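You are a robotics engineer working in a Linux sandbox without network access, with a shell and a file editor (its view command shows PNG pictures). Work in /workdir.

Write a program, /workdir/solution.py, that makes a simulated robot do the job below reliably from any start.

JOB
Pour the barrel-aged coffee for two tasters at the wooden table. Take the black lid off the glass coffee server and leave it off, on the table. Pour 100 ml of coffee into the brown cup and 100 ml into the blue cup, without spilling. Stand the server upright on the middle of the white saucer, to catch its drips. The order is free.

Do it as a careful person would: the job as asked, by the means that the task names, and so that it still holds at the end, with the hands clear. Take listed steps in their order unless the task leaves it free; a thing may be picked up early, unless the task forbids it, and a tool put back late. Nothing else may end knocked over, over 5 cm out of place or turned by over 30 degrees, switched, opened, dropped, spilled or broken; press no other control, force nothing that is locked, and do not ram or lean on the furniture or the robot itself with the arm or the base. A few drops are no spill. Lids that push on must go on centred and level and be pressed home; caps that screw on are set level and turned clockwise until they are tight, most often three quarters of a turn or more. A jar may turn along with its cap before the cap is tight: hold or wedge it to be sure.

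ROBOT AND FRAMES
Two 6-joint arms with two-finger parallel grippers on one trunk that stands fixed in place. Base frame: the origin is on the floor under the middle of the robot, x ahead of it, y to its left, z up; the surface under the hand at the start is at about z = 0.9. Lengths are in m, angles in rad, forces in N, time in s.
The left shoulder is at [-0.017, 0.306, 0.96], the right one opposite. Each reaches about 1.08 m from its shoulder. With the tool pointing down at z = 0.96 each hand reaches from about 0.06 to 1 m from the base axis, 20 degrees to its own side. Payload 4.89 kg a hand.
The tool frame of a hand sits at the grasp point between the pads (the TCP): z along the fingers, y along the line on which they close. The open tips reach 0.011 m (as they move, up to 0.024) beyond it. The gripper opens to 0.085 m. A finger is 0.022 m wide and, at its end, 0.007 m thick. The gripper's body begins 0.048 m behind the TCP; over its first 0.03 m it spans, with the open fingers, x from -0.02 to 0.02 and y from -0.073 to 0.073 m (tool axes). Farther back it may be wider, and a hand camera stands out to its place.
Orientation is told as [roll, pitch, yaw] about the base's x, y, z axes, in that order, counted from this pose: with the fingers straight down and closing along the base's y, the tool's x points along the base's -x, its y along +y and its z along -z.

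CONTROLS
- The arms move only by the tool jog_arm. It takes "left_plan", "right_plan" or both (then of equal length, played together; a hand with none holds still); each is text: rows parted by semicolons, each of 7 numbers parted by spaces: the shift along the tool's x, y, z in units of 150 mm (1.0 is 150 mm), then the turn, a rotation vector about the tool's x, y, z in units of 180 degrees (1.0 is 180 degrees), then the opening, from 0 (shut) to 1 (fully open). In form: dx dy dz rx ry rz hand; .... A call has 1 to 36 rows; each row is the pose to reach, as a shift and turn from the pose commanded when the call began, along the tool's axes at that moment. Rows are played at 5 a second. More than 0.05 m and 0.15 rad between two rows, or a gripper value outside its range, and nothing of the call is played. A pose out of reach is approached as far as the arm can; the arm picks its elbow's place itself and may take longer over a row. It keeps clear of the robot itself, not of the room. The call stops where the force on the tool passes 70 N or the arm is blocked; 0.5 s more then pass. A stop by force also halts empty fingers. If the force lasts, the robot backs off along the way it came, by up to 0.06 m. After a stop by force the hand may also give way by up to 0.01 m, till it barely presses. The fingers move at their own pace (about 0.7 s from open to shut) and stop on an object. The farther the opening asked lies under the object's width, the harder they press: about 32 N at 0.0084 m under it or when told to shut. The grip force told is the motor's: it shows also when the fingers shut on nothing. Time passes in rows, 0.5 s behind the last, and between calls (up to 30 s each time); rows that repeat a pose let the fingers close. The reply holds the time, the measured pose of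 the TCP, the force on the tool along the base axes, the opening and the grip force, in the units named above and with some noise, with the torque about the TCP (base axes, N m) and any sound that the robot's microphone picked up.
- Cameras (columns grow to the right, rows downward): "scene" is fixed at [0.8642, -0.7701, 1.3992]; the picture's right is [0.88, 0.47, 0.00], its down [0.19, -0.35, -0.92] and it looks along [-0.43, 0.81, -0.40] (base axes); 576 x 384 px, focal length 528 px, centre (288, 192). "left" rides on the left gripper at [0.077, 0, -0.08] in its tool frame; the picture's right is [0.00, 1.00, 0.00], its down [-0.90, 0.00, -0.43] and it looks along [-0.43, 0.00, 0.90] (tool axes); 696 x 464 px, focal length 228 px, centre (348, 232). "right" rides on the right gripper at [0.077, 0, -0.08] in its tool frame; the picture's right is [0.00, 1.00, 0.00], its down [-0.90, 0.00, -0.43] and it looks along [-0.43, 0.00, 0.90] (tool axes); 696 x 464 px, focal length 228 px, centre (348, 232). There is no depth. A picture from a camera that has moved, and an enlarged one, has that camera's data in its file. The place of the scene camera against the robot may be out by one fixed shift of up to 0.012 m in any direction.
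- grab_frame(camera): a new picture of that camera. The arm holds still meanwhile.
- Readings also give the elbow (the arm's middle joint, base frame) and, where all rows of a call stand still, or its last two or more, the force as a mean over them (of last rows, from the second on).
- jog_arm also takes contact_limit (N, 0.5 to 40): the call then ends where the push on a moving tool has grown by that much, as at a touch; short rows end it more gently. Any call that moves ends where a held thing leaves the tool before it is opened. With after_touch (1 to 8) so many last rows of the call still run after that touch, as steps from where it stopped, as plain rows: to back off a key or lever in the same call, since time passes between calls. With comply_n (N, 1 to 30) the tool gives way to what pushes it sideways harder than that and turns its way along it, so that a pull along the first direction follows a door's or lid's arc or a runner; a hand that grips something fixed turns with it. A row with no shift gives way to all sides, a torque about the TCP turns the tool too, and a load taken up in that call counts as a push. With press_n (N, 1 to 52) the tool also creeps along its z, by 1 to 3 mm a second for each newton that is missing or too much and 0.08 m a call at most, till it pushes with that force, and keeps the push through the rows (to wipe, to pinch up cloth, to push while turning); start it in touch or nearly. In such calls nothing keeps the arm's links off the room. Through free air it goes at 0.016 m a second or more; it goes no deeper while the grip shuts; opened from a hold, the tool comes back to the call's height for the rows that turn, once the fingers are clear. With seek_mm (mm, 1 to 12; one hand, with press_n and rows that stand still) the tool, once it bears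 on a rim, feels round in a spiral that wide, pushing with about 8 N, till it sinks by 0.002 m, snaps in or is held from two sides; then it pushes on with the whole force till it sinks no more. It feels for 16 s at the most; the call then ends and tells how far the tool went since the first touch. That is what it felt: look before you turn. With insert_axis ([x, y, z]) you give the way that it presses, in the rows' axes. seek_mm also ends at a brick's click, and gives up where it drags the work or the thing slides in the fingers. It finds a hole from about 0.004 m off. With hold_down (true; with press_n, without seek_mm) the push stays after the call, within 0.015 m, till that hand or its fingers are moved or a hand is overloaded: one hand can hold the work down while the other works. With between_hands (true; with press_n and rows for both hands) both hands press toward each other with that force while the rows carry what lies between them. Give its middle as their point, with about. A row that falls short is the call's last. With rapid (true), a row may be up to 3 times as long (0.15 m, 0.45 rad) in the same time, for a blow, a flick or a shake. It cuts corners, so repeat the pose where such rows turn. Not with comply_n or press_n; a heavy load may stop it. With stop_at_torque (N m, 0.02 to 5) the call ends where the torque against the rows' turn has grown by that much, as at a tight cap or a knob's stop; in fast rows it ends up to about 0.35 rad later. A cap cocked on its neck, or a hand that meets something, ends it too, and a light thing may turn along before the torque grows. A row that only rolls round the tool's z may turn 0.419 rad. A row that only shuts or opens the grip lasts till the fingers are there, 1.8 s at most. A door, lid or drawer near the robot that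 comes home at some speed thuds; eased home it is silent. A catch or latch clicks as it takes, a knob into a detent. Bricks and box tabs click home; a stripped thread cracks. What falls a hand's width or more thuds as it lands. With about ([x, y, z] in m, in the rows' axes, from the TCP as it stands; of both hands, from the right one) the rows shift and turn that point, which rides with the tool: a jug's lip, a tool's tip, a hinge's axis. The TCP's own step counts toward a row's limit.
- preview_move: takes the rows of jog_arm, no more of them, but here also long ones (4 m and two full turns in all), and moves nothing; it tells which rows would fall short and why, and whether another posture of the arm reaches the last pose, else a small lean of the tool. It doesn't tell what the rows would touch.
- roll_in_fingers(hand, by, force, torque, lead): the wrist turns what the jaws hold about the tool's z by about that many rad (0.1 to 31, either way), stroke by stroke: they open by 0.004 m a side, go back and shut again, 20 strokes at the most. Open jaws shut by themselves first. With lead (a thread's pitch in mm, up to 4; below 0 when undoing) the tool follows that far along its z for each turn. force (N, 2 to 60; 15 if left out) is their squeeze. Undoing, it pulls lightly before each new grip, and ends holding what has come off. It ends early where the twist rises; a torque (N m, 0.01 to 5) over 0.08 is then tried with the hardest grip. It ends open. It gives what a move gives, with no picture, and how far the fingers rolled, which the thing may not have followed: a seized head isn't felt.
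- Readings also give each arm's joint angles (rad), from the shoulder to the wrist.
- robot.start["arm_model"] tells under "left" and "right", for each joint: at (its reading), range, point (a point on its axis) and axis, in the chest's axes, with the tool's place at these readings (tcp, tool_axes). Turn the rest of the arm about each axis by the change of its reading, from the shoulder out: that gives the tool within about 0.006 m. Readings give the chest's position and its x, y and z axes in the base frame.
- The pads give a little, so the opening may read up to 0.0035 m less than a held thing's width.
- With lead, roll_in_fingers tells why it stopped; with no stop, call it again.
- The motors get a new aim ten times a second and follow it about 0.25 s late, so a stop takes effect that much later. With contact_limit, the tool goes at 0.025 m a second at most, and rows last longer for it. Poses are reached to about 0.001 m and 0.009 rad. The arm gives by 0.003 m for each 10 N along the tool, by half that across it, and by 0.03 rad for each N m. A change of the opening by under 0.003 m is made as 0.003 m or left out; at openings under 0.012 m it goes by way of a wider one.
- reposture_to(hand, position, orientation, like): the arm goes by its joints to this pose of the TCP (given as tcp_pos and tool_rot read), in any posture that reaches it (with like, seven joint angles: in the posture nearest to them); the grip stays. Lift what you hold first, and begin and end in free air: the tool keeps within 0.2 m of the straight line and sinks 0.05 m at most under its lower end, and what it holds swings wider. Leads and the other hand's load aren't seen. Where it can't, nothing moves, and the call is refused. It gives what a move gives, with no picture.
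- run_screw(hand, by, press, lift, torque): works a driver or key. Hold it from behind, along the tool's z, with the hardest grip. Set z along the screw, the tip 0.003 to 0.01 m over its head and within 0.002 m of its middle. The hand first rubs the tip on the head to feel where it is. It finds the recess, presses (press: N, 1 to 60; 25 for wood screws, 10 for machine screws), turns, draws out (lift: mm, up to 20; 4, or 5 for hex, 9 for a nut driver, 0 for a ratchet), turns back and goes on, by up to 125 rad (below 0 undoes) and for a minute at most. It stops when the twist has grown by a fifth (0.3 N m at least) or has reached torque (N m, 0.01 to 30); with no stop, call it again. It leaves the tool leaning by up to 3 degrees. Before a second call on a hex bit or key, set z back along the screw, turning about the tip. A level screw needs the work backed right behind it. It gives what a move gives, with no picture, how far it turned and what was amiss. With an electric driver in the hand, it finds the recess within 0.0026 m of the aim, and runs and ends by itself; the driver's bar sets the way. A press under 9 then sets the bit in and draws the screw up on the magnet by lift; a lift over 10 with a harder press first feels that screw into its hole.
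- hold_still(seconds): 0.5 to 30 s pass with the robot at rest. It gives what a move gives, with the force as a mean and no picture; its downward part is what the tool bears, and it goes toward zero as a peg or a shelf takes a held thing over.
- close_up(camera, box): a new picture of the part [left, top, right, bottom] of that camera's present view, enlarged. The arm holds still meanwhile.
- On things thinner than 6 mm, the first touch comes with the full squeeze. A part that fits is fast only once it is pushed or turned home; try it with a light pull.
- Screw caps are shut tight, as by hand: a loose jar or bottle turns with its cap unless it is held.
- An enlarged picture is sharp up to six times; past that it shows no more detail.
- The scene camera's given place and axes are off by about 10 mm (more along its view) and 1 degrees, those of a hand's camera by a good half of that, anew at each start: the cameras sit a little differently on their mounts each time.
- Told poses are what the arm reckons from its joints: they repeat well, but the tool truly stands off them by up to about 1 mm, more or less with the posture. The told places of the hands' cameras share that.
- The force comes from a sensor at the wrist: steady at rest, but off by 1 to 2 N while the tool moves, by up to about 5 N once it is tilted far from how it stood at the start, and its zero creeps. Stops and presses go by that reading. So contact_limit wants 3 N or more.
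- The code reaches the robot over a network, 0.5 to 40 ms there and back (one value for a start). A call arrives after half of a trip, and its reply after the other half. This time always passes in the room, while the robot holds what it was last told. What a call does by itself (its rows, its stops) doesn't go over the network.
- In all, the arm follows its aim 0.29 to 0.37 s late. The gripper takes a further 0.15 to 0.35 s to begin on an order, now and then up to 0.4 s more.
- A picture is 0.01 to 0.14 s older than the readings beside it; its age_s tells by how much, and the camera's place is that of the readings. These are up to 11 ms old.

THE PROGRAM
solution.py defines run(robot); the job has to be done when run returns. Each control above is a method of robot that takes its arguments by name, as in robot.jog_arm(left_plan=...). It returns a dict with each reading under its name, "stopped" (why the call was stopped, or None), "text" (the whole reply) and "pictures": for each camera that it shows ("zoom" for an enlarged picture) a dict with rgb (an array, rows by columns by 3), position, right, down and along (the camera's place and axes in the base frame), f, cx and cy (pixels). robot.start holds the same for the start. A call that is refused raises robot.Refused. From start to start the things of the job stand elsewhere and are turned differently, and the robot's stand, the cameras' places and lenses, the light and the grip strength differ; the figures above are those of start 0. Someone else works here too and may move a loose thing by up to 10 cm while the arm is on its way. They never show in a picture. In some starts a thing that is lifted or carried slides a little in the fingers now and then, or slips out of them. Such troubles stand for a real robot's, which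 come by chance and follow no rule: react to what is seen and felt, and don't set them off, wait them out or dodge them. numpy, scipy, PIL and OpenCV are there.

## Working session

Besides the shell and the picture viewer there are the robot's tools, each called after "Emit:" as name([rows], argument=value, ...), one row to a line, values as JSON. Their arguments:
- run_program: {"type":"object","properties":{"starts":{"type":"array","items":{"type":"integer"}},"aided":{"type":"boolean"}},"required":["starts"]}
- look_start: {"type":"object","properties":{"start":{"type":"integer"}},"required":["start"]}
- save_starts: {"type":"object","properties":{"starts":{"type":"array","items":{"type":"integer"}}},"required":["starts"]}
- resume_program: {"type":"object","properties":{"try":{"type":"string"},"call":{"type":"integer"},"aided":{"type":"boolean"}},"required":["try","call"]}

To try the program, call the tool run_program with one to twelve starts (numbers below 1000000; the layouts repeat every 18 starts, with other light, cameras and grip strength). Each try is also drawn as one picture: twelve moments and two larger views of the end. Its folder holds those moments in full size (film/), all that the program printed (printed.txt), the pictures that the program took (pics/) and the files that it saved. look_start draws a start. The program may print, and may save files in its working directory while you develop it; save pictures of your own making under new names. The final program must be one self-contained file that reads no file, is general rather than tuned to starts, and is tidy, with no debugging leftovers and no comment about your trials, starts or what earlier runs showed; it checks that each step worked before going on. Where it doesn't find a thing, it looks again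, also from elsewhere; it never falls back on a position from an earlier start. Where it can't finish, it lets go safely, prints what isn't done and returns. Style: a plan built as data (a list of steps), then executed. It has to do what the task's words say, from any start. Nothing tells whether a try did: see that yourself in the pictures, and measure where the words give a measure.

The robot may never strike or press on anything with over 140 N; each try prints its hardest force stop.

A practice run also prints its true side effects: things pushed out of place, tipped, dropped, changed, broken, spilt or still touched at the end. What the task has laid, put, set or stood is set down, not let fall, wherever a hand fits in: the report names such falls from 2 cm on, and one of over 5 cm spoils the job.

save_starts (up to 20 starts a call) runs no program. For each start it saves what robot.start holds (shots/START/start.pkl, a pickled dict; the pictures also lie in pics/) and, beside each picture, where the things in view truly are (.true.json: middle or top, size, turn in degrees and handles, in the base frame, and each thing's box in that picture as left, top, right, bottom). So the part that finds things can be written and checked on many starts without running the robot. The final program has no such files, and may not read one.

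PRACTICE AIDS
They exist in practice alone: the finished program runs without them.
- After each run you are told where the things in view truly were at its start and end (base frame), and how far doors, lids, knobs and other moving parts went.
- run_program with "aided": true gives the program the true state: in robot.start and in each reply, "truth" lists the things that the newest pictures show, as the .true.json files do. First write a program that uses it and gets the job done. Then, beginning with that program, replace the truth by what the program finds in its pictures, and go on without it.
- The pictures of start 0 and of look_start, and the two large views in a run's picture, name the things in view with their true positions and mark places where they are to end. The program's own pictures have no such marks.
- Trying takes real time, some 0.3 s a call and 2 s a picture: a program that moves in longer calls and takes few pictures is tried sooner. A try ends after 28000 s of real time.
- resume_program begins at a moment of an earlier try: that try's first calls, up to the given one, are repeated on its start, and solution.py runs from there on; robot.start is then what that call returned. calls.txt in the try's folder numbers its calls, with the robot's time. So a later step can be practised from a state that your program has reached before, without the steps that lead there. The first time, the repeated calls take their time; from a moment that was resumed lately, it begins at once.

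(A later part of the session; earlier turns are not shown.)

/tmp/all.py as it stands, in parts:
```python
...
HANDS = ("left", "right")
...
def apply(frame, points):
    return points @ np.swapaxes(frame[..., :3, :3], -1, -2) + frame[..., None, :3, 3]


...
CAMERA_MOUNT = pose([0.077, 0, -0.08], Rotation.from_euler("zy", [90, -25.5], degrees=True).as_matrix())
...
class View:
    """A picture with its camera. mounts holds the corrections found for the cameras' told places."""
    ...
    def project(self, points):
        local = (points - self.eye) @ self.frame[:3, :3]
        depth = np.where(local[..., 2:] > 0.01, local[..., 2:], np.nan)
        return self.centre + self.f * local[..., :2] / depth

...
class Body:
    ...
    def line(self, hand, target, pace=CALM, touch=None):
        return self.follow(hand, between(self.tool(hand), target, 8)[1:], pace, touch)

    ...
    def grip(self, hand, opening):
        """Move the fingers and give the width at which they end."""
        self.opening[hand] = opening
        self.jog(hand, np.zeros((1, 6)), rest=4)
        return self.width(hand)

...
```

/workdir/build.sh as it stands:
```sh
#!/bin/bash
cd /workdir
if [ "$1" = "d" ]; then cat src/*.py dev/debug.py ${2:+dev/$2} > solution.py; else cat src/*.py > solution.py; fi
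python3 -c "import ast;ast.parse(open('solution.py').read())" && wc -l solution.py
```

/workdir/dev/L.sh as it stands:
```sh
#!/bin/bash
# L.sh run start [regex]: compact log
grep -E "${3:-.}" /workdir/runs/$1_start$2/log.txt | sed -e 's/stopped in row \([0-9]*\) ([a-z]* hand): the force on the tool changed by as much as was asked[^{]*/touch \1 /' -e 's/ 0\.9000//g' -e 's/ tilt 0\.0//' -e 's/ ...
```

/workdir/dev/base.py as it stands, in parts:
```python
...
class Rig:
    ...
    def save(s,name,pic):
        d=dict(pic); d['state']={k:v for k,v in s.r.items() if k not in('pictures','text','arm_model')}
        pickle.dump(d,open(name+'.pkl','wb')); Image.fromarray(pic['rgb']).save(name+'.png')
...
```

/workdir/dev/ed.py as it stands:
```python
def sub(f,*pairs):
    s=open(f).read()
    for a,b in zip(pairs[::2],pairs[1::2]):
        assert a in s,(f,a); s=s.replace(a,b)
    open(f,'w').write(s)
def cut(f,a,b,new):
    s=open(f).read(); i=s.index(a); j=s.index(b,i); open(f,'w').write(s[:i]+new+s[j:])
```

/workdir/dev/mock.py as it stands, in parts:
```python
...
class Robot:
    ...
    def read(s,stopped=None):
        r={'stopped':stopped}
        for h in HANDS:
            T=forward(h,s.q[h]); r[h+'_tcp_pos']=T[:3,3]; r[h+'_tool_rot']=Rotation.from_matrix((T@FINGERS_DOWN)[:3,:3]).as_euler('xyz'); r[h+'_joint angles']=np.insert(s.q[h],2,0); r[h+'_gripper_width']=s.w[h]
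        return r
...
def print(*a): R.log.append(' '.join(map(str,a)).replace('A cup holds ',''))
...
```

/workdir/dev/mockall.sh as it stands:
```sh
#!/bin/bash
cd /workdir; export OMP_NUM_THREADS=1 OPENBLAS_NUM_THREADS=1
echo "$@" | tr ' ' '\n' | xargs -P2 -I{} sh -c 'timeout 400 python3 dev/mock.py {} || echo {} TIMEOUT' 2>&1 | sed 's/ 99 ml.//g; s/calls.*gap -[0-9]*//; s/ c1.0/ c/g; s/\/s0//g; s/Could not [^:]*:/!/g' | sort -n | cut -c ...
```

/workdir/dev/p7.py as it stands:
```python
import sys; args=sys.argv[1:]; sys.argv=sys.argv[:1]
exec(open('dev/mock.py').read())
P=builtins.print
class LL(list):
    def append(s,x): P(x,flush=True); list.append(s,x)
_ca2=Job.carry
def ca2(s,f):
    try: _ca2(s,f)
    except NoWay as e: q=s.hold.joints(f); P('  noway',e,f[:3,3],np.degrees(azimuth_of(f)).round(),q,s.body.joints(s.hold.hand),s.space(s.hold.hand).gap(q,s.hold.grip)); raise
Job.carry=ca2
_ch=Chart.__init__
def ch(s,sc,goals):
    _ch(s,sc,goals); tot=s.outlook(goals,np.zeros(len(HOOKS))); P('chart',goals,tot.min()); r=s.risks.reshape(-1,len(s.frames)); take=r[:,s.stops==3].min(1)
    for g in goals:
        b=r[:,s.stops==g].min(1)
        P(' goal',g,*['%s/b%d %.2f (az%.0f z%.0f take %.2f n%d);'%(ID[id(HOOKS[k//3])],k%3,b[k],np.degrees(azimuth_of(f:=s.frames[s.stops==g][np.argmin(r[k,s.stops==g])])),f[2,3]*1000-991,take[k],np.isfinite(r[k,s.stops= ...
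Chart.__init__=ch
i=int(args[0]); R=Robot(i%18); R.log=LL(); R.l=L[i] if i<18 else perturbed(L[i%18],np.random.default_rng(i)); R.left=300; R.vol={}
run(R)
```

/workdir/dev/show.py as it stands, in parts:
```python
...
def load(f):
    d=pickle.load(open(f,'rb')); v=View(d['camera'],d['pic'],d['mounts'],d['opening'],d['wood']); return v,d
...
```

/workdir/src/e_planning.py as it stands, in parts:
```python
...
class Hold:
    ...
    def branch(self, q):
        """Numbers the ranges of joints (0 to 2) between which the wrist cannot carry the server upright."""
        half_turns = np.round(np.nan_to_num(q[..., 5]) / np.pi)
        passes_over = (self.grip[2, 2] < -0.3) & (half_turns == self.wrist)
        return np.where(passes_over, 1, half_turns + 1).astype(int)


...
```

```bash
cd /workdir; export OMP_NUM_THREADS=1 OPENBLAS_NUM_THREADS=1; sed -i "s/s.space(s.hold.hand).gap(q,s.hold.grip)); raise/s.space(s.hold.hand).gap(q,s.hold.grip),s.space(s.hold.hand).gap(s.body.joints(s.hold.hand),s.hold.grip),s.held_server()[:3,3],np.degrees(azimuth_of(s.held_server())).round()); raise/" dev/p7.py; timeout 90 python3 -u dev/p7.py 9 2>&1 | tail -12 | cut -c1-220; python3 -c "
import pickle; print(pickle.load(open('dev/layouts.pkl','rb'))[9])" | sed 's/np.float64//g'
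```

```text
  noway no clear way for the server [0.64 0.13 0.99] -20.0 [ 0.3   0.73  0.91 -0.5  -0.81 -0.6 ] [ 0.16  1.07  0.67  4.01 -0.64 -2.73] 0.030000000000000377 0.06527903482458006 [ 0.52 -0.05  1.  ] 43.0
  noway no clear way for the server [0.6  0.09 0.99] -60.0 [ 0.48  0.36  1.46 -0.14 -1.59 -0.18] [ 0.16  1.07  0.67  4.01 -0.64 -2.73] 0.030000000000000377 0.06527903482458006 [ 0.52 -0.05  1.  ] 43.0
  noway no clear way for the server [ 0.37 -0.07  0.99] -20.0 [-0.09 -0.01  1.99 -0.5  -0.51 -1.03] [ 0.16  1.07  0.67  4.01 -0.64 -2.73] 0.030000000000000155 0.06527903482458006 [ 0.52 -0.05  1.  ] 43.0
  noway no clear way for the server [ 0.37 -0.09  0.99] -30.0 [-0.13 -0.17  2.1  -0.38 -0.6  -0.84] [ 0.16  1.07  0.67  4.01 -0.64 -2.73] 0.030000000000000377 0.06527903482458006 [ 0.52 -0.05  1.  ] 43.0
  noway no clear way for the server [0.64 0.14 0.99] -10.0 [ 0.3   0.92  0.58 -0.75 -0.66 -0.76] [ 0.16  1.07  0.67  4.01 -0.64 -2.73] 0.030000000000000155 0.06527903482458006 [ 0.52 -0.05  1.  ] 43.0
  noway no clear way for the server [ 0.36 -0.1   0.99] -40.0 [-0.14 -0.33  2.19 -0.32 -0.73 -0.67] [ 0.16  1.07  0.67  4.01 -0.64 -2.73] 0.030000000000000377 0.06527903482458006 [ 0.52 -0.05  1.  ] 43.0
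  noway no clear way for the server [ 0.35 -0.11  0.99] -50.0 [-0.09 -0.47  2.26 -0.29 -0.92 -0.51] [ 0.16  1.07  0.67  4.01 -0.64 -2.73] 0.030000000000000155 0.06527903482458006 [ 0.52 -0.05  1.  ] 43.0
  noway no clear way for the server [ 0.54 -0.05  0.99] -40.0 [ 0.05  0.15  1.75 -0.19 -0.9  -0.53] [ 0.16  1.07  0.67  4.01 -0.64 -2.73] 0.07300000000000001 0.06527903482458006 [ 0.52 -0.05  1.  ] 43.0
  noway no clear way for the server [ 0.5  -0.01  0.99] -40.0 [ 0.17  0.1   1.81 -0.14 -1.   -0.46] [ 0.16  1.07  0.67  4.01 -0.64 -2.73] 0.06500842243523439 0.06527903482458006 [ 0.52 -0.05  1.  ] 43.0
  noway no clear way for the server [ 0.5  -0.05  0.99] -40.0 [ 0.06  0.06  1.85 -0.17 -0.9  -0.53] [ 0.16  1.07  0.67  4.01 -0.64 -2.73] 0.07300000000000023 0.06527903482458006 [ 0.52 -0.05  1.  ] 43.0
  noway no clear way for the server [ 0.58 -0.05  0.99] -60.0 [ 0.19  0.12  1.78 -0.09 -1.33 -0.29] [ 0.16  1.07  0.67  4.01 -0.64 -2.73] 0.07300000000000023 0.06527903482458006 [ 0.52 -0.05  1.  ] 43.0
  noway no clear way for the server [ 0.46 -0.05  0.99] -60.0 [ 0.27 -0.14  2.02 -0.08 -1.41 -0.26] [ 0.16  1.07  0.67  4.01 -0.64 -2.73] 0.05045975114717256 0.06527903482458006 [ 0.52 -0.05  1.  ] 43.0
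{'cups': [((0.3049585777605467), (-0.050356238925925015), (2.443460952792061)), ((0.568966351954477), (0.15316005157226323), (1.413716694115407))], 'other': [('coffee bag', (0.422), (0.331), (1.239183768915974), [0.107, 0.075, 0.184]), ('kitchen scale', (0.84), (-0.23), (1.5707963267948966), [0.17, 0.22, 0.018]), ('teaspoon', (0.83), (0.23), (3.036872898470133), [0.14, 0.029, 0.014])], 'server': ((0.5227357031717034), (-0.04770658146870623), (0.7504915783575616)), 'saucer': array([ 0.8  , -0.018])}
```

```bash
cd /workdir; cat > /tmp/e.py <<'E'
import sys; sys.path.insert(0,'dev')
from ed import *
sub('src/e_planning.py','passes_over = (self.grip[2, 2] < -0.3) & (half_turns == self.wrist)','passes_over = (half_turns == 1) & (self.wrist == 1 and self.grip[2, 2] < -0.3)')
E
python3 /tmp/e.py; time dev/mockall.sh 9 14; ./build.sh d
```

```text
9 41s  R+1/+1/p23 c0.8 c s0.7 (0.80,-0.02,-20) Done.
14 31s  L-1/+1/p23 (0.38,0.07,-120) L+1/-1/p16/s12 c c s0.7 (0.28,-0.07,-60) Done.
1566 solution.py
real	0m41.994s
user	1m0.650s
sys	0m5.102s
```

Emit:
run_program(starts=[11,9,14,20,22,24,26,28], aided=true)

```text
start 11: the program ran to its end; ended at 279 s after 176 calls; force stops 0; side effects: spilled 272 ml or g; server is still touched; something was spilt; picture: runs/029_start11/film.png
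truly, at the start (base frame, m): coffee server middle [0.907, 0.151, 0.96], turned 152.0 degrees; coffee cup middle [1.002, -0.045, 0.929], turned -35.0 degrees; coffee cup middle [1.03, -0.216, 0.929], turned 11.0 degrees; saucer middle [0.397, 0.02, 0.91], turned 76.0 degrees; kitchen scale tare button middle [0.474, 0.175, 0.919], slid to -0.0 (shut 0.0, open 0.002); kitchen scale middle [0.56, 0.23, 0.909], turned -90.0 degrees
truly, at the end (base frame, m): coffee server middle [1.063, -0.324, 1.08], turned 92.0 degrees; coffee cup middle [1.031, -0.069, 0.929], turned -7.0 degrees; coffee cup middle [1.03, -0.216, 0.929], turned 11.0 degrees; saucer middle [0.397, 0.02, 0.91], turned 76.0 degrees; coffee bag middle [0.892, -0.287, 0.992], turned -109.0 degrees; server lid middle [0.819, 0.297, 0.911], turned 152.0 degrees; teaspoon middle [0.57, -0.23, 0.907], turned -6.0 degrees
truly, parts that move: kitchen scale tare button slides from 0 (shut) to 2 (open) mm: -0 at the start, -0 to -0 on the way, -0 at the end
Could not pour 100 ml into one cup: the cup has been moved.
Could not pour 100 ml into one cup: the server gives no more.
Could not pour 100 ml into one cup: there is no clear way for the server.
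Could not pour 100 ml into one cup: there is no clear way for the server.
Could not pour 100 ml into one cup: there is no clear way for the server.
Could not let go safely: there is no clear way for the server.
Could not let go safely: there is no clear way for the server.
Could not let go safely: there is no clear way for the server.
Could not let go safely: there is no clear way for the server.
Could not let go safely: there is no clear way for the server.
Not done: pour 100 ml into one cup; pour 100 ml into the other cup; stand the server on the middle of the saucer; take the hands clear.

start 9: the program ran to its end; ended at 357 s after 208 calls; force stops 0; side effects: none; picture: runs/029_start9/film.png
truly, at the start (base frame, m): coffee server middle [0.531, -0.04, 0.96], turned -137.0 degrees; coffee cup middle [0.295, -0.042, 0.929], turned -40.0 degrees; coffee cup middle [0.571, 0.166, 0.929], turned -99.0 degrees; saucer middle [0.8, -0.018, 0.91], turned 95.0 degrees; server lid middle [0.523, -0.048, 1.017], turned -137.0 degrees; coffee bag middle [0.422, 0.331, 0.992], turned 71.0 degrees; kitchen scale middle [0.84, -0.23, 0.909], turned 90.0 degrees; teaspoon middle [0.83, 0.23, 0.907], turned 174.0 degrees; kitchen scale tare button middle [0.926, -0.175, 0.919], slid to -0.0 (shut 0.0, open 0.002)
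truly, at the end (base frame, m): coffee server middle [0.81, -0.022, 0.971], turned 162.0 degrees; coffee cup middle [0.295, -0.042, 0.929], turned -40.0 degrees; coffee cup middle [0.571, 0.166, 0.929], turned -99.0 degrees; saucer middle [0.8, -0.018, 0.91], turned 95.0 degrees; coffee bag middle [0.422, 0.331, 0.992], turned 71.0 degrees; server lid middle [0.52, -0.206, 0.911], turned -133.0 degrees
truly, parts that move: kitchen scale tare button slides from 0 (shut) to 2 (open) mm: -0 at the start, -0 to -0 on the way, -0 at the end
A cup holds 99 ml.
A cup holds 101 ml.
Done.

start 14: the program ran to its end; ended at 141 s after 80 calls; force stops 0; side effects: server is still touched; picture: runs/029_start14/film.png
truly, at the start (base frame, m): coffee server middle [0.87, 0.207, 0.96], turned 117.0 degrees; coffee cup middle [0.977, -0.024, 0.929], turned -43.0 degrees; coffee cup middle [0.754, 0.029, 0.929], turned -171.0 degrees; saucer middle [0.282, -0.075, 0.91], turned -90.0 degrees; kitchen scale tare button middle [0.474, 0.175, 0.919], slid to -0.0 (shut 0.0, open 0.002); kitchen scale middle [0.56, 0.23, 0.909], turned -90.0 degrees; teaspoon middle [0.57, -0.23, 0.907], turned -6.0 degrees
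truly, at the end (base frame, m): coffee server middle [0.872, 0.209, 1.056], turned 118.0 degrees; coffee cup middle [0.977, -0.024, 0.929], turned -43.0 degrees; coffee cup middle [0.754, 0.029, 0.929], turned -171.0 degrees; saucer middle [0.282, -0.075, 0.91], turned -90.0 degrees; server lid middle [0.758, 0.334, 0.911], turned 117.0 degrees; kitchen scale middle [0.56, 0.23, 0.909], turned -90.0 degrees; kitchen scale tare button middle [0.474, 0.175, 0.919], slid to -0.0 (shut 0.0, open 0.002)
truly, parts that move: kitchen scale tare button slides from 0 (shut) to 2 (open) mm: -0 at the start, -0 to -0 on the way, -0 at the end
Could not pour 100 ml into one cup: there is no clear way for the server.
Could not pour 100 ml into one cup: there is no clear way for the server.
Could not pour 100 ml into one cup: there is no clear way for the server.
Could not pour 100 ml into one cup: there is no clear way for the server.
Could not pour 100 ml into one cup: there is no clear way for the server.
Could not let go safely: there is no clear way for the server.
Could not let go safely: there is no clear way for the server.
Could not let go safely: there is no clear way for the server.
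Could not let go safely: there is no clear way for the server.
Could not let go safely: there is no clear way for the server.
Not done: pour 100 ml into one cup; pour 100 ml into the other cup; stand the server on the middle of the saucer; take the hands clear.

start 20: the program ran to its end; ended at 495 s after 276 calls; force stops 0; side effects: none; picture: runs/029_start20/film.png
truly, at the start (base frame, m): coffee server middle [0.507, -0.285, 0.96], turned 68.0 degrees; coffee cup middle [0.273, 0.108, 0.929], turned 83.0 degrees; coffee cup middle [0.687, 0.069, 0.929], turned -88.0 degrees; saucer middle [1.032, 0.16, 0.91], turned 122.0 degrees; server lid middle [0.511, -0.275, 1.017], turned 68.0 degrees; coffee bag middle [0.565, 0.331, 0.992], turned 71.0 degrees
truly, at the end (base frame, m): coffee server middle [1.024, 0.152, 0.971], turned 51.0 degrees; coffee cup middle [0.273, 0.108, 0.929], turned 83.0 degrees; coffee cup middle [0.687, 0.069, 0.929], turned -88.0 degrees; saucer middle [1.032, 0.16, 0.91], turned 122.0 degrees; server lid middle [0.351, -0.279, 0.911], turned 68.0 degrees; coffee bag middle [0.565, 0.331, 0.992], turned 71.0 degrees
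truly, parts that move: kitchen scale tare button slides from 0 (shut) to 2 (open) mm: -0 at the start, -0 to -0 on the way, -0 at the end
Could not pour 100 ml into one cup: the server is not seen in the hand.
Could not pour 100 ml into one cup: the server is not seen in the hand.
A cup holds 99 ml.
A cup holds 99 ml.
Done.

start 22: the program ran to its end; ended at 716 s after 402 calls; force stops 0; side effects: none; picture: runs/029_start22/film.png
truly, at the start (base frame, m): coffee server middle [0.53, -0.143, 0.96], turned 85.0 degrees; coffee cup middle [0.397, -0.08, 0.929], turned -88.0 degrees; coffee cup middle [0.431, 0.251, 0.929], turned -178.0 degrees; saucer middle [0.829, 0.116, 0.91], turned -83.0 degrees; server lid middle [0.531, -0.132, 1.017], turned 85.0 degrees; coffee bag middle [0.592, 0.381, 0.992], turned 71.0 degrees
truly, at the end (base frame, m): coffee server middle [0.835, 0.106, 0.971], turned 125.0 degrees; coffee cup middle [0.397, -0.08, 0.929], turned -88.0 degrees; coffee cup middle [0.431, 0.251, 0.929], turned -178.0 degrees; saucer middle [0.829, 0.116, 0.91], turned -84.0 degrees; coffee bag middle [0.592, 0.381, 0.992], turned 71.0 degrees
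truly, parts that move: kitchen scale tare button slides from 0 (shut) to 2 (open) mm: -0 at the start, -0 to -0 on the way, -0 at the end
solution.py:1506: RuntimeWarning: invalid value encountered in arccos
  def _desc(f): return '%.4f %.4f %.4f az %.1f tilt %.1f' % (*f[:3, 3], np.degrees(azimuth_of(f)), np.degrees(np.arccos(min(1, f[2, 2]))))
Could not pour 100 ml into one cup: a finger met the handle.
Could not pour 100 ml into one cup: a finger met the handle.
A cup holds 101 ml.
A cup holds 99 ml.
Could not stand the server on the middle of the saucer: the server is not seen on the saucer's middle.
Could not stand the server on the middle of the saucer: the server is not to be seen.
Done.

start 24: the program ran to its end; ended at 406 s after 252 calls; force stops 0; side effects: none; picture: runs/029_start24/film.png
truly, at the start (base frame, m): coffee server middle [0.509, -0.3, 0.96], turned -11.0 degrees; coffee cup middle [0.352, -0.095, 0.929], turned 145.0 degrees; coffee cup middle [0.727, 0.043, 0.929], turned -87.0 degrees; saucer middle [0.971, -0.024, 0.91], turned -124.0 degrees; server lid middle [0.52, -0.302, 1.017], turned -11.0 degrees; coffee bag middle [0.508, 0.218, 0.992], turned 71.0 degrees
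truly, at the end (base frame, m): coffee server middle [0.962, -0.018, 0.971], turned -39.0 degrees; coffee cup middle [0.352, -0.095, 0.929], turned 146.0 degrees; coffee cup middle [0.727, 0.043, 0.929], turned -87.0 degrees; saucer middle [0.971, -0.024, 0.91], turned -124.0 degrees; coffee bag middle [0.508, 0.218, 0.992], turned 71.0 degrees
truly, parts that move: kitchen scale tare button slides from 0 (shut) to 2 (open) mm: -0 at the start, -0 to -0 on the way, -0 at the end
A cup holds 103 ml.
A cup holds 99 ml.
Done.

start 26: the program ran to its end; ended at 367 s after 224 calls; force stops 0; side effects: none; picture: runs/029_start26/film.png
truly, at the start (base frame, m): coffee server middle [0.6, -0.295, 0.96], turned 65.0 degrees; coffee cup middle [0.294, 0.101, 0.929], turned 159.0 degrees; coffee cup middle [0.542, 0.154, 0.929], turned -172.0 degrees; saucer middle [0.984, -0.04, 0.91], turned 75.0 degrees; server lid middle [0.605, -0.285, 1.017], turned 65.0 degrees; coffee bag middle [0.508, 0.289, 0.992], turned 71.0 degrees
truly, at the end (base frame, m): coffee server middle [0.984, -0.048, 0.97], turned 94.0 degrees; coffee cup middle [0.294, 0.101, 0.929], turned 160.0 degrees; coffee cup middle [0.542, 0.154, 0.929], turned -172.0 degrees; saucer middle [0.984, -0.04, 0.91], turned 75.0 degrees; coffee bag middle [0.508, 0.289, 0.992], turned 71.0 degrees
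truly, parts that move: kitchen scale tare button slides from 0 (shut) to 2 (open) mm: -0 at the start, -0 to -0 on the way, -0 at the end
A cup holds 99 ml.
A cup holds 101 ml.
Done.

start 28: the program ran to its end; ended at 442 s after 267 calls; force stops 0; side effects: server is still touched; scale is still touched; picture: runs/029_start28/film.png
truly, at the start (base frame, m): coffee server middle [0.409, -0.12, 0.96], turned 131.0 degrees; coffee cup middle [0.404, 0.229, 0.929], turned -19.0 degrees; coffee cup middle [0.424, 0.067, 0.929], turned -178.0 degrees; saucer middle [0.941, 0.073, 0.91], turned -58.0 degrees; server lid middle [0.402, -0.112, 1.017], turned 131.0 degrees; coffee bag middle [0.549, 0.381, 0.992], turned 71.0 degrees
truly, at the end (base frame, m): coffee server middle [0.929, 0.076, 0.984], turned -18.0 degrees; coffee cup middle [0.404, 0.229, 0.929], turned -19.0 degrees; saucer middle [0.941, 0.073, 0.91], turned -58.0 degrees; teaspoon middle [0.83, 0.28, 0.907], turned 174.0 degrees; kitchen scale tare button middle [0.926, -0.125, 0.919], slid to -0.0 (shut 0.0, open 0.002); kitchen scale middle [0.84, -0.18, 0.909], turned 90.0 degrees; server lid middle [0.567, -0.111, 0.911], turned 131.0 degrees; coffee bag middle [0.549, 0.381, 0.992], turned 71.0 degrees
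truly, parts that move: kitchen scale tare button slides from 0 (shut) to 2 (open) mm: -0 at the start, -0 to -0 on the way, -0 at the end
Could not find the server, the cups and the saucer: the server is not to be seen.
Could not find the server, the cups and the saucer: the server is not to be seen.
A cup holds 99 ml.
A cup holds 99 ml.
Could not stand the server on the middle of the saucer: stopped in row 10 (right hand): the arm was blocked (forearm on something outside); the commanded pose is now the measured one.
Could not stand the server on the middle of the saucer: stopped in row 6 (right hand): the arm was blocked; the commanded pose is now the measured one.
Could not let go safely: there is no clear way for the server.
Not done: stand the server on the middle of the saucer; take the hands clear.
```

```bash
cd /workdir; W=175 dev/L.sh 029 11 '>|!|held|PREVIEW|STOP|ml |fit cup|HEARD' | sed -n '14,52p' | sed 's/array//'
```

```text
[68 117s] > let_go ('left', 1, None)
[69 119s] grip left 0.03 -> 0.0303 [0.8943, 0.0515, 1.0098] [-1.0, 1.2, 0.2]
[72 124s] grip left 0.085 -> 0.0849 [0.8809, 0.0768, 1.0728] [-0.7, 1.1, 0.2]
[77 131s] > reach_handle ('right', 1, '+1/p23/s24')
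[86 143s] grip right 0.021 -> 0.0207 [0.8542, -0.0081, 1.0156] [1.7, 0.6, 0.2]
[89 149s] grip right 0 -> 0.0108 [0.8903, 0.0318, 0.9888] [1.0, 0.5, 0.0]
[90 151s] grip right 0.0145 -> 0.0144 [0.8902, 0.0317, 0.9887] [1.6, 0.3, 0.3]
[93 154s] grip right 0 -> 0.0105 [0.8959, 0.038, 0.9835] [2.3, -0.1, -0.1]
[98 158s] held right 1 0.8404 0.1156 1.0077 az -73.0 tilt 26.3 share 0.13 moved [-16.1 -18.9 8.5] [-23.5 10.6 -9.1] T(0.9275 0.0594 0.9090 az -139 tilt 58)
[98 158s] > carry 1.0247 -0.1253 1.0360 az -80.0
[100 165s] > watch cup 1.0122 -0.0544 az 0.0
[103 171s] fit cup 1 1.0223 -0.0599 az 0.0 share 0.10 moved [10.101 -5.453 0. ] [0. 0. 0.] T(1.0439 -0.0706 az 173 tilt 0) T(1.0428 -0.2135 az -169 tilt 0)
[103 171s] fit cup 1 1.0445 -0.0703 az 0.0 share 0.61 moved [0.496 3.75 0. ] [0. 0. 0.] T(1.0439 -0.0706 az 173 tilt 0) T(1.0428 -0.2135 az -169 tilt 0)
[103 171s] > carry 1.0542 -0.2853 1.0360 az -80.0
[109 193s] > watch cup 1.0417 -0.2144 az 0.0
[112 200s] fit cup 1 1.0426 -0.2129 az 0.0 share 0.67 moved [0.831 1.553 0. ] [0. 0. 0.] T(1.0439 -0.0706 az 173 tilt 0) T(1.0428 -0.2135 az -169 tilt 0)
[113 200s] held right 1 1.0131 -0.2885 1.0457 az -73.1 tilt 22.4 share 0.25 moved [ -4. -41.6 10.3] [-21.9 5.5 8.3] T(1.0928 -0.3503 0.9450 az -150 tilt 59)
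[113 200s] held left 1 1.0077 -0.2661 1.0447 az -75.9 tilt 26.0 share 0.41 moved [-27. -43.2 9.4] [-25.4 6.2 5.9] T(1.0928 -0.3513 0.9450 az -150 tilt 59)
[114 200s] ml 0.0 tilt 25.95 [59] w 0.0099 off [([ 46., -79., -55.])]
[117 208s] ml 0.0 tilt 41.64 [66] w 0.0105 off [([ 29., -55., 9.])]
[120 212s] ml 0.0 tilt 45.20 [69] w 0.0105 off [([ 28., -53., 11.])]
[123 215s] ml 0.0 tilt 48.75 [71] w 0.0105 off [([ 26., -50., 14.])]
[126 218s] ml 0.0 tilt 52.24 [73] w 0.0105 off [([ 24., -48., 16.])]
[129 222s] ml 0.0 tilt 55.85 [76] w 0.0105 off [([ 21., -46., 19.])]
[132 225s] ml 0.0 tilt 59.24 [78] w 0.0105 off [([ 20., -43., 22.])]
[135 228s] ml 0.0 tilt 62.61 [80] w 0.0105 off [([ 19., -40., 23.])]
[138 232s] ml 0.0 tilt 66.23 [82] w 0.0105 off [([ 17., -36., 24.])]
[141 235s] ml 0.0 tilt 69.83 [84] w 0.0105 off [([ 15., -33., 26.])]
[144 238s] ml 0.0 tilt 73.33 [87] w 0.0105 off [([ 14., -31., 28.])]
[147 242s] ml 0.0 tilt 76.71 [89] w 0.0105 off [([ 13., -28., 28.])]
[150 245s] ml 0.0 tilt 80.49 [92] w 0.0105 off [([ 12., -26., 30.])]
[153 248s] ml 0.0 tilt 83.82 [95] w 0.0105 off [([ 11., -23., 31.])]
[156 252s] ml 0.0 tilt 87.54 [97] w 0.0105 off [([ 6., -17., 29.])]
[159 255s] ml 0.0 tilt 90.75 [100] w 0.0105 off [([ 6., -16., 30.])]
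[162 258s] ml 0.0 tilt 94.42 [102] w 0.0105 off [([ 3., -12., 29.])]
[165 262s] ml 0.0 tilt 97.74 [105] w 0.0105 off [([ 2., -11., 31.])]
[168 265s] ml 0.0 tilt 101.35 [108] w 0.0105 off [([ 2., -9., 31.])]
[171 268s] ml 0.0 tilt 104.62 [111] w 0.0105 off [([ 1., -6., 31.])]
[174 272s] ml 0.0 tilt 108.34 [114] w 0.0105 off [([ 1., -4., 32.])]
```

View /workdir/runs/029_start11/film.png

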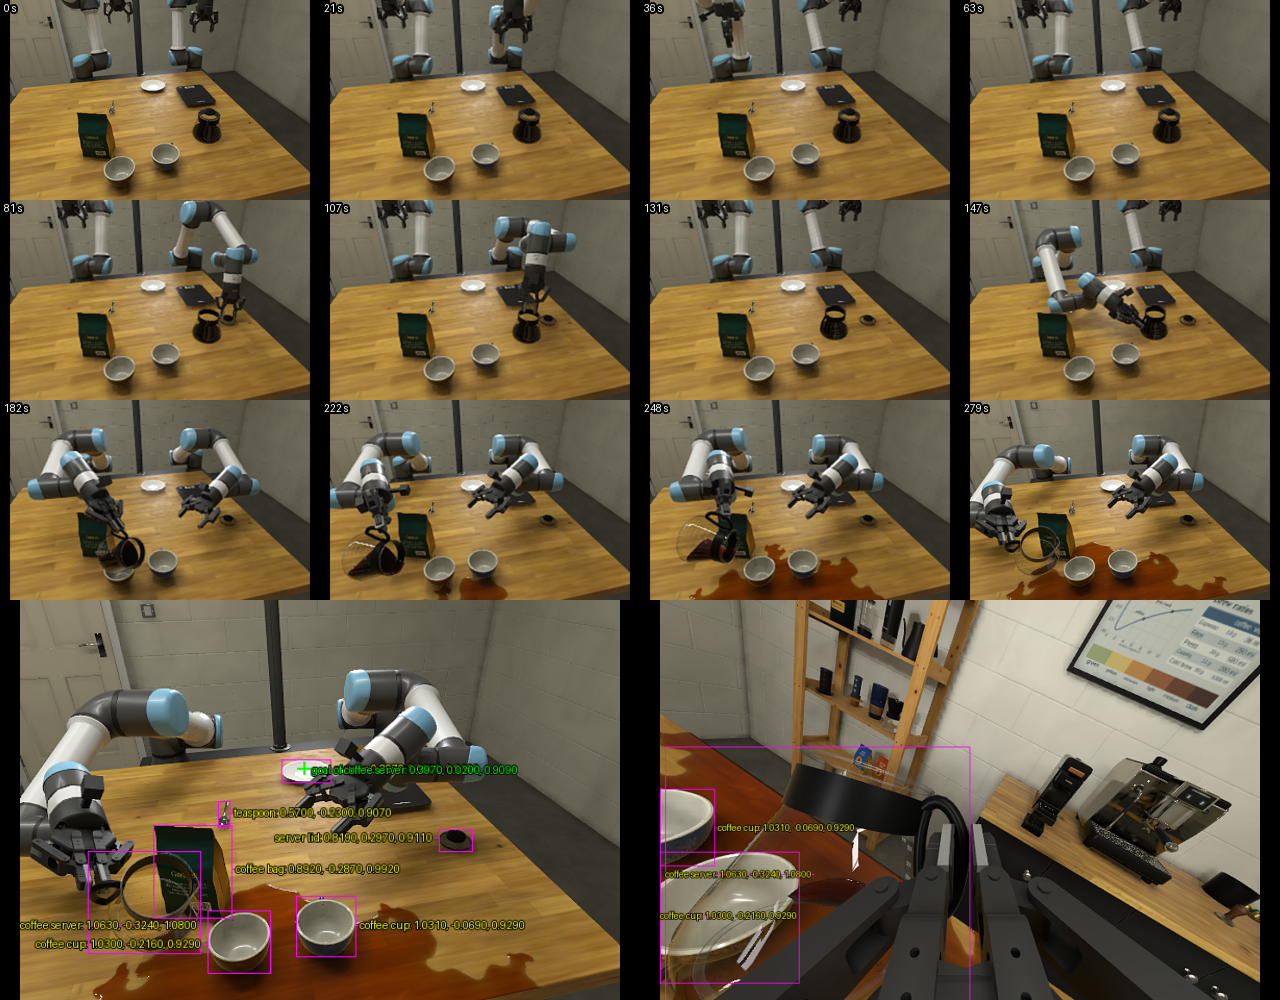

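```bash
cd /workdir; W=175 dev/L.sh 029 14 '>|!|held|PREVIEW|STOP' | sed -n '5,16p'; echo ==20;  W=175 dev/L.sh 029 20 '> reach|> carry|!|held|PREVIEW|STOP' | sed -n '3,22p'; echo ==22; W=175 dev/L.sh 029 22 '> reach|> set|!|held|PREVIEW|STOP|stands|saucer' | sed -n '4,60p' | grep -v 'fit saucer 10' ; echo ==28; W=200 dev/L.sh 029 28 '> reach|> set|> carry|!|held|PREVIEW|STOP|stands|mounts' | sed -n '1,30p'
```

```text
[48 75s] > lay_lid_down left
[52 81s] STOP touch 6 {'left': ([0.7555, 0.3338, 0.9346], [-0.3, -0.2, 1.2], 0.0452)}
[53 83s] grip left 0.064 -> 0.064 [0.7555, 0.3339, 0.9346] [-0.3, -0.3, 0.1]
[56 85s] > pick_up_server
[56 85s] > reach_handle ('left', -1, '+1/p23/s0')
[68 125s] grip left 0.021 -> 0.0212 [0.8305, 0.1247, 1.01] [0.4, -3.3, -0.1]
[71 131s] grip left 0 -> 0.0108 [0.8836, 0.1444, 0.9874] [-0.2, -3.3, 0.0]
[72 133s] grip left 0.0145 -> 0.0144 [0.8827, 0.1446, 0.9873] [0.3, -3.2, -0.1]
[75 137s] grip left 0 -> 0.0108 [0.8912, 0.1482, 0.9833] [0.1, -3.3, -0.5]
[80 141s] held left 1 0.8664 0.2168 0.9987 az -62.9 tilt 1.8 share 0.47 moved [ 2.9 -0.8 -1.6] [ 0.4 -2. 1.4] T(0.8667 0.2190 0.9940 az -62 tilt 1)
[80 141s] > carry 0.3400 0.0700 0.9900 az -120.0
[80 141s] ! carry: no clear way for the server
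==20
[58 86s] > reach_handle ('right', 1, '-1/p16/s0')
[77 136s] held right 1 0.5085 -0.2729 0.9973 az -110.2 tilt 1.2 share 0.48 moved [-1.4 -1.8 -2.4] [ 0.4 -0.8 2. ] T(0.5104 -0.2746 0.9970 az -113 tilt 1)
[77 136s] > carry 0.2885 0.0489 0.9910 az -80.0
[83 146s] held right 1 0.2897 0.0500 0.9912 az -79.2 tilt 1.7 share 0.27 moved [-0.4 1.2 -0.5] [1.3 0.6 0.6] T(0.2916 0.0472 0.9920 az -83 tilt 1)
[83 146s] held left 1 0.2887 0.0431 0.9915 az -80.9 tilt 1.7 share 0.19 moved [ 6.2 -1. -0.2] [-1.8 -0.1 -1.1] T(0.2916 0.0472 0.9920 az -83 tilt 1)
[83 146s] > carry 0.2631 0.0498 0.9910 az -100.0
[91 184s] held right 1 0.2652 0.0482 0.9906 az -99.3 tilt 2.2 share 0.29 moved [1.1 2. 0.2] [2.3 0.1 0.9] T(0.2655 0.0470 0.9900 az -103 tilt 1)
[91 184s] held left 1 0.2616 0.0432 0.9911 az -100.6 tilt 1.7 share 0.32 moved [ 6.7 -0.6 0.7] [-1.1 -0.9 -0.4] T(0.2655 0.0470 0.9900 az -103 tilt 1)
[91 184s] > carry 0.2628 0.0501 0.9910 az -100.0
[101 219s] held right 1 0.2649 0.0481 0.9921 az -100.3 tilt 1.8 share 0.30 moved [1.8 2. 0.8] [ 1.7 -0.2 -0.1] T(0.2655 0.0470 0.9910 az -103 tilt 1)
[101 219s] held left 1 0.2591 0.0411 0.9893 az -99.9 tilt 1.5 share 0.53 moved [ 9.8 -2.5 -1.9] [-1.4 -0.9 0.3] T(0.2655 0.0470 0.9910 az -103 tilt 1)
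[158 304s] > carry 0.6209 0.0310 0.9910 az -160.0
[166 319s] held right 1 0.6316 0.0330 0.9939 az -158.1 tilt 2.2 share 0.47 moved [-10.4 1.3 1.9] [1.8 0.9 1.9] T(0.6288 0.0303 0.9940 az -163 tilt 1)
[202 384s] > carry 0.5000 -0.0900 0.9900 az -140.0
[209 395s] held right 1 0.5019 -0.0883 0.9894 az -138.9 tilt 1.7 share 0.49 moved [-2.4 0.4 -0.6] [1.5 0.6 1.4] T(0.5003 -0.0955 0.9900 az -145 tilt 1)
[213 400s] STOP touch 8 {'right': ([0.4409, -0.1466, 0.9838], [0.1, 0.1, -3.7], 0.0104)}
[225 416s] > reach_handle ('left', -1, '+1/p16/s12')
[247 447s] held left 1 0.4997 -0.0966 0.9987 az -143.8 tilt 0.2 share 0.56 moved [-1.2 1. -1.3] [ 0.1 0.2 -0.4] T(0.4981 -0.0964 0.9990 az -144 tilt 0)
[247 447s] > carry 1.0315 0.1600 0.9490 az -130.0
[255 465s] held left 1 1.0327 0.1603 0.9509 az -130.2 tilt 0.4 share 0.66 moved [-0.8 0.6 -1.2] [ 0.2 0.2 -0.3] T(1.0303 0.1597 0.9520 az -130 tilt 0)
==22
[56 87s] > reach_handle ('right', -1, '+1/p16/s0')
[62 126s] stands right 1 0.5376 -0.1344 az -95.9 share 0.40 moved [-0. 5.7 0. ] [ 0. 0. -0.5] T(0.5320 -0.1347 az -95 tilt 0)
[65 128s] stands right 1 0.5406 -0.1329 az -93.5 share 0.34 moved [-1.7 2.8 0. ] [0. 0. 2.4] T(0.5320 -0.1347 az -95 tilt 0)
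[70 136s] STOP touch 13 {'right': ([0.5104, -0.206, 0.9864], [-0.2, 1.2, -1.0], 0.0216)}
[77 146s] ! reach_handle: a finger met the handle
[77 146s] ! pick_up_server: a finger met the handle
[118 210s] stands right 10 0.5362 -0.1353 az -92.2 share 0.59 moved [ 0.2 -1.3 0. ] [ -0. -0. -92.2] T(0.5344 -0.1327 az -92 tilt 0)
[118 210s] > reach_handle ('right', -1, '+1/p8/s0')
[124 250s] stands right 1 0.5411 -0.1333 az -92.3 share 0.30 moved [-2.2 4.8 0. ] [ 0. 0. -0.1] T(0.5344 -0.1327 az -92 tilt 0)
[127 252s] stands right 1 0.5448 -0.1299 az -87.7 share 0.36 moved [-3.6 3.5 0. ] [0. 0. 4.6] T(0.5344 -0.1327 az -92 tilt 0)
[132 260s] STOP touch 13 {'right': ([0.5243, -0.2069, 0.9839], [-0.9, 1.3, -1.2], 0.0208)}
[139 270s] ! reach_handle: a finger met the handle
[139 270s] ! pick_up_server: a finger met the handle
[180 332s] stands right 10 0.5410 -0.1317 az -85.0 share 0.69 moved [1. 2.3 0. ] [ 0. 0. -85.] T(0.5400 -0.1297 az -85 tilt 0)
[180 332s] > reach_handle ('right', -1, '+1/p23/s0')
[186 372s] stands right 1 0.5454 -0.1288 az -84.9 share 0.52 moved [-2.5 4.6 0. ] [0. 0. 0.1] T(0.5400 -0.1297 az -85 tilt 0)
[189 375s] stands right 1 0.5472 -0.1278 az -84.6 share 0.38 moved [-0.8 1.9 0. ] [0. 0. 0.3] T(0.5400 -0.1297 az -85 tilt 0)
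[204 395s] held right 1 0.5489 -0.1294 0.9996 az -87.5 tilt 2.5 share 0.47 moved [ 1.4 2.8 -0.1] [-0.7 -2. -2.9] T(0.5450 -0.1289 0.9950 az -80 tilt 2)
[213 415s] held right 1 0.4732 0.2026 0.9915 az -41.1 tilt 0.8 share 0.45 moved [-0.3 -0.5 -0.8] [-1.2 0.1 -1. ] T(0.4724 0.1980 0.9880 az -32 tilt 1)
[283 521s] held right 1 0.4379 -0.1570 0.9894 az -59.4 tilt 0.7 share 0.42 moved [0.9 0.3 0.4] [ 0.5 -0.3 0.5] T(0.4339 -0.1612 0.9840 az -51 tilt 2)
[323 595s] > watch saucer 0.8294 0.1160 az 0.0
[329 607s] fit saucer 1 0.8293 0.1159 az 0.0 share 0.56 moved [-0.1 -0.15 0. ] [0. 0. 0.] T(0.8290 0.1160 az 97 tilt 0)
[329 607s] > set_down 0.8293 0.1159 0.9090 az -60.0
[330 607s] held right 1 0.8292 0.1168 1.0013 az -59.5 tilt 1.1 share 0.47 moved [0.2 0.6 0.9] [1. 0.4 0.5] T(0.8250 0.1129 0.9950 az -52 tilt 2)
[334 611s] STOP touch 6 {'right': ([0.8613, 0.0453, 0.995], [-0.8, 1.4, -0.5], 0.0109)}
[342 622s] stands right 1 0.8360 0.1226 0.9090 az -51.8 share 0.43 moved [-2.5 9.1 0. ] [0. 0. 8.2] T(0.8285 0.1153 0.9100 az -55 tilt 1)
[343 622s] fit saucer 1 0.8295 0.1157 az 0.0 share 0.60 moved [ 0.204 -0.127 0. ] [0. 0. 0.] T(0.8290 0.1160 az 96 tilt 0)
[368 664s] ! identify: the server is not to be seen
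[402 716s] stands right 10 0.8366 0.1171 az -58.3 share 0.50 moved [-3.4 3.1 0. ] [ 0. 0. -58.3] T(0.8285 0.1153 0.9100 az -55 tilt 1)
[402 716s] stands right 10 0.8308 0.1158 0.9090 az -55.5 share 0.80 moved [-2. -5.6 0. ] [0. 0. 2.8] T(0.8285 0.1153 0.9100 az -55 tilt 1)
==28
[38 54s] mounts 3 {'left': array([ 2.148, -2.124, -9.665, 0.839, 9.442, 9.751]), 'right': array([ 3.162, 2.13 , 5.783, -4.442, -10.407, 2.174])}
[38 54s] ! identify: the server is not to be seen
[72 108s] mounts 3 {'left': array([ 2.378, -2.094, -9.775, 0.988, 8.824, 10.356]), 'right': array([ 3.858, 3.512, 5.491, -1.185, -12.386, 2.191])}
[72 108s] ! identify: the server is not to be seen
[106 160s] mounts 3 {'left': array([ 2.093, -0.93 , -9.395, 3.619, 9.147, 9.908]), 'right': array([ 3.055, 2.436, 6.143, -3.42 , -10.437, 3.269])}
[106 160s] stands right 10 0.4028 -0.1109 az -48.6 share 0.60 moved [-1.2 -0.9 0. ] [ 0. 0. -48.6] T(0.4016 -0.1115 az -49 tilt 0)
[113 176s] STOP touch 5 {'right': ([0.4026, -0.1107, 1.0345], [1.1, -0.5, 1.2], 0.0645)}
[120 185s] STOP touch 6 {'right': ([0.5678, -0.1101, 0.9327], [0.2, -0.2, 0.7], 0.0456)}
[124 189s] > reach_handle ('right', 1, '-1/p23/s0')
[127 221s] stands right 1 0.4008 -0.1124 az -48.6 share 0.55 moved [-0.3 -2.5 0. ] [ 0. 0. -0.] T(0.4006 -0.1115 az -49 tilt 0)
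[130 223s] stands right 1 0.4005 -0.1120 az -48.5 share 0.67 moved [-0.4 0. 0. ] [0. 0. 0.1] T(0.4006 -0.1115 az -49 tilt 0)
[143 240s] held right 1 0.4021 -0.1122 0.9982 az -47.8 tilt 2.8 share 0.33 moved [ 1. 1.1 -1. ] [ 2.1 -1.6 0.6] T(0.4007 -0.1123 0.9970 az -50 tilt 1)
[143 240s] > carry 0.3999 -0.0028 0.9910 az -100.0
[149 251s] held right 1 0.3996 -0.0022 0.9922 az -101.8 tilt 2.2 share 0.34 moved [-0.7 0.1 0.3] [-1.8 0.8 -1.7] T(0.4025 -0.0040 0.9890 az -103 tilt 2)
[201 325s] > carry 0.3545 0.1897 0.9910 az -150.0
[209 339s] held right 1 0.3531 0.1920 0.9899 az -147.0 tilt 0.9 share 0.55 moved [-0.1 -2.5 -2.2] [1.2 0.3 3.3] T(0.3531 0.1901 0.9880 az -153 tilt 1)
[243 397s] > carry 0.9407 0.0750 0.9990 az 160.0
[250 414s] > set_down 0.9420 0.0756 0.9090 az 160.0
[251 414s] held right 1 0.9413 0.0775 0.9978 az 166.5 tilt 4.8 share 0.65 moved [-0.1 -2.7 -0.5] [ 4.9 -0. 6.4] T(0.9415 0.0790 0.9910 az 159 tilt 5)
[255 420s] STOP stopped in row 10 (right hand): the arm was blocked (forearm on something outside); the commanded po {'right': ([0.8662, 0.0932, 1.0185], [-3.0, -2.0, -5.1], 0.0108)}
[255 420s] ! set_down: stopped in row 10 (right hand): the arm was blocked (forearm on something outside); the commanded pose is now the measured one
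[255 420s] > carry 0.9420 0.0756 0.9990 az 170.0
[264 440s] > set_down 0.9419 0.0757 0.9090 az 170.0
[265 440s] held right 1 0.9416 0.0735 0.9987 az 171.1 tilt 2.5 share 0.65 moved [ 0.3 1.8 -0.2] [ 2.4 -0.3 1.2] T(0.9408 0.0727 0.9950 az 163 tilt 3)
[267 442s] STOP stopped in row 6 (right hand): the arm was blocked; the commanded pose is now the measured one {'right': ([0.8624, 0.0796, 1.0099], [-3.3, -1.8, -4.6], 0.0108)}
[267 442s] ! set_down: stopped in row 6 (right hand): the arm was blocked; the commanded pose is now the measured one
```

```bash
cd /workdir; export OMP_NUM_THREADS=1; ls runs/*/survey1.pkl | awk -F/ '{print $2}' | tr '\n' ' '; cat > dev/f1.py <<'E'
exec(open('dev/show.py').read().split("if __name__")[0])
ims=[]
for f,k in [('029_start22',6),('029_start28',1),('027_start3',6),('027_start7',2)]:
    S=pickle.load(open(f'runs/{f}/survey1.pkl','rb')); cam,pic,truth,op=S[k]
    v=View(cam,pic,{h:np.zeros(6) for h in HANDS},op); tool=v.told@np.linalg.inv(CAMERA_MOUNT); print(op,v.f,v.centre)
    K=10; im=Image.fromarray((255*(v.rgb/255)**0.75).astype(np.uint8)).resize((696*K,464*K),Image.BICUBIC); D=ImageDraw.Draw(im)
    for s in (1,-1):
        P=np.array([[.011,.0495,-.02],[.011,.0495,.011],[.011,.0425,.011],[-.011,.0425,.011],[-.011,.0425,-.02]])*[1,s,1]
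        D.line([tuple(u) for u in v.project(apply(tool,P))*K],fill='cyan',width=2)
    ims.append(im.crop([2100,2550,3000,3450]).resize((450,450))); ims.append(im.crop([3960,2550,4860,3450]).resize((450,450)))
M=Image.new('RGB',(1800,900))
for j,im in enumerate(ims): M.paste(im,((j%4)*450,(j//4)*450))
M.save('dev/o.png')
E
python3 dev/f1.py
```

```text
012_start12 013_start12 014_start12 015_start12 016_start12 017_start0 017_start1 017_start2 017_start3 017_start4 017_start5 020_start0 020_start1 020_start14 020_start17 020_start3 020_start7 021_start12 022_start0 023_start0 024_start14 024_start3 024_start7 027_start11 027_start13 027_start14 027_start3 027_start5 027_start7 029_start11 029_start14 029_start20 029_start22 029_start24 029_start26 029_start28 029_start9 0.0853 228.4 [348. 232.]
0.0853 228.4 [348. 232.]
0.0852 228.4 [348. 232.]
0.0851 228.4 [348. 232.]
```

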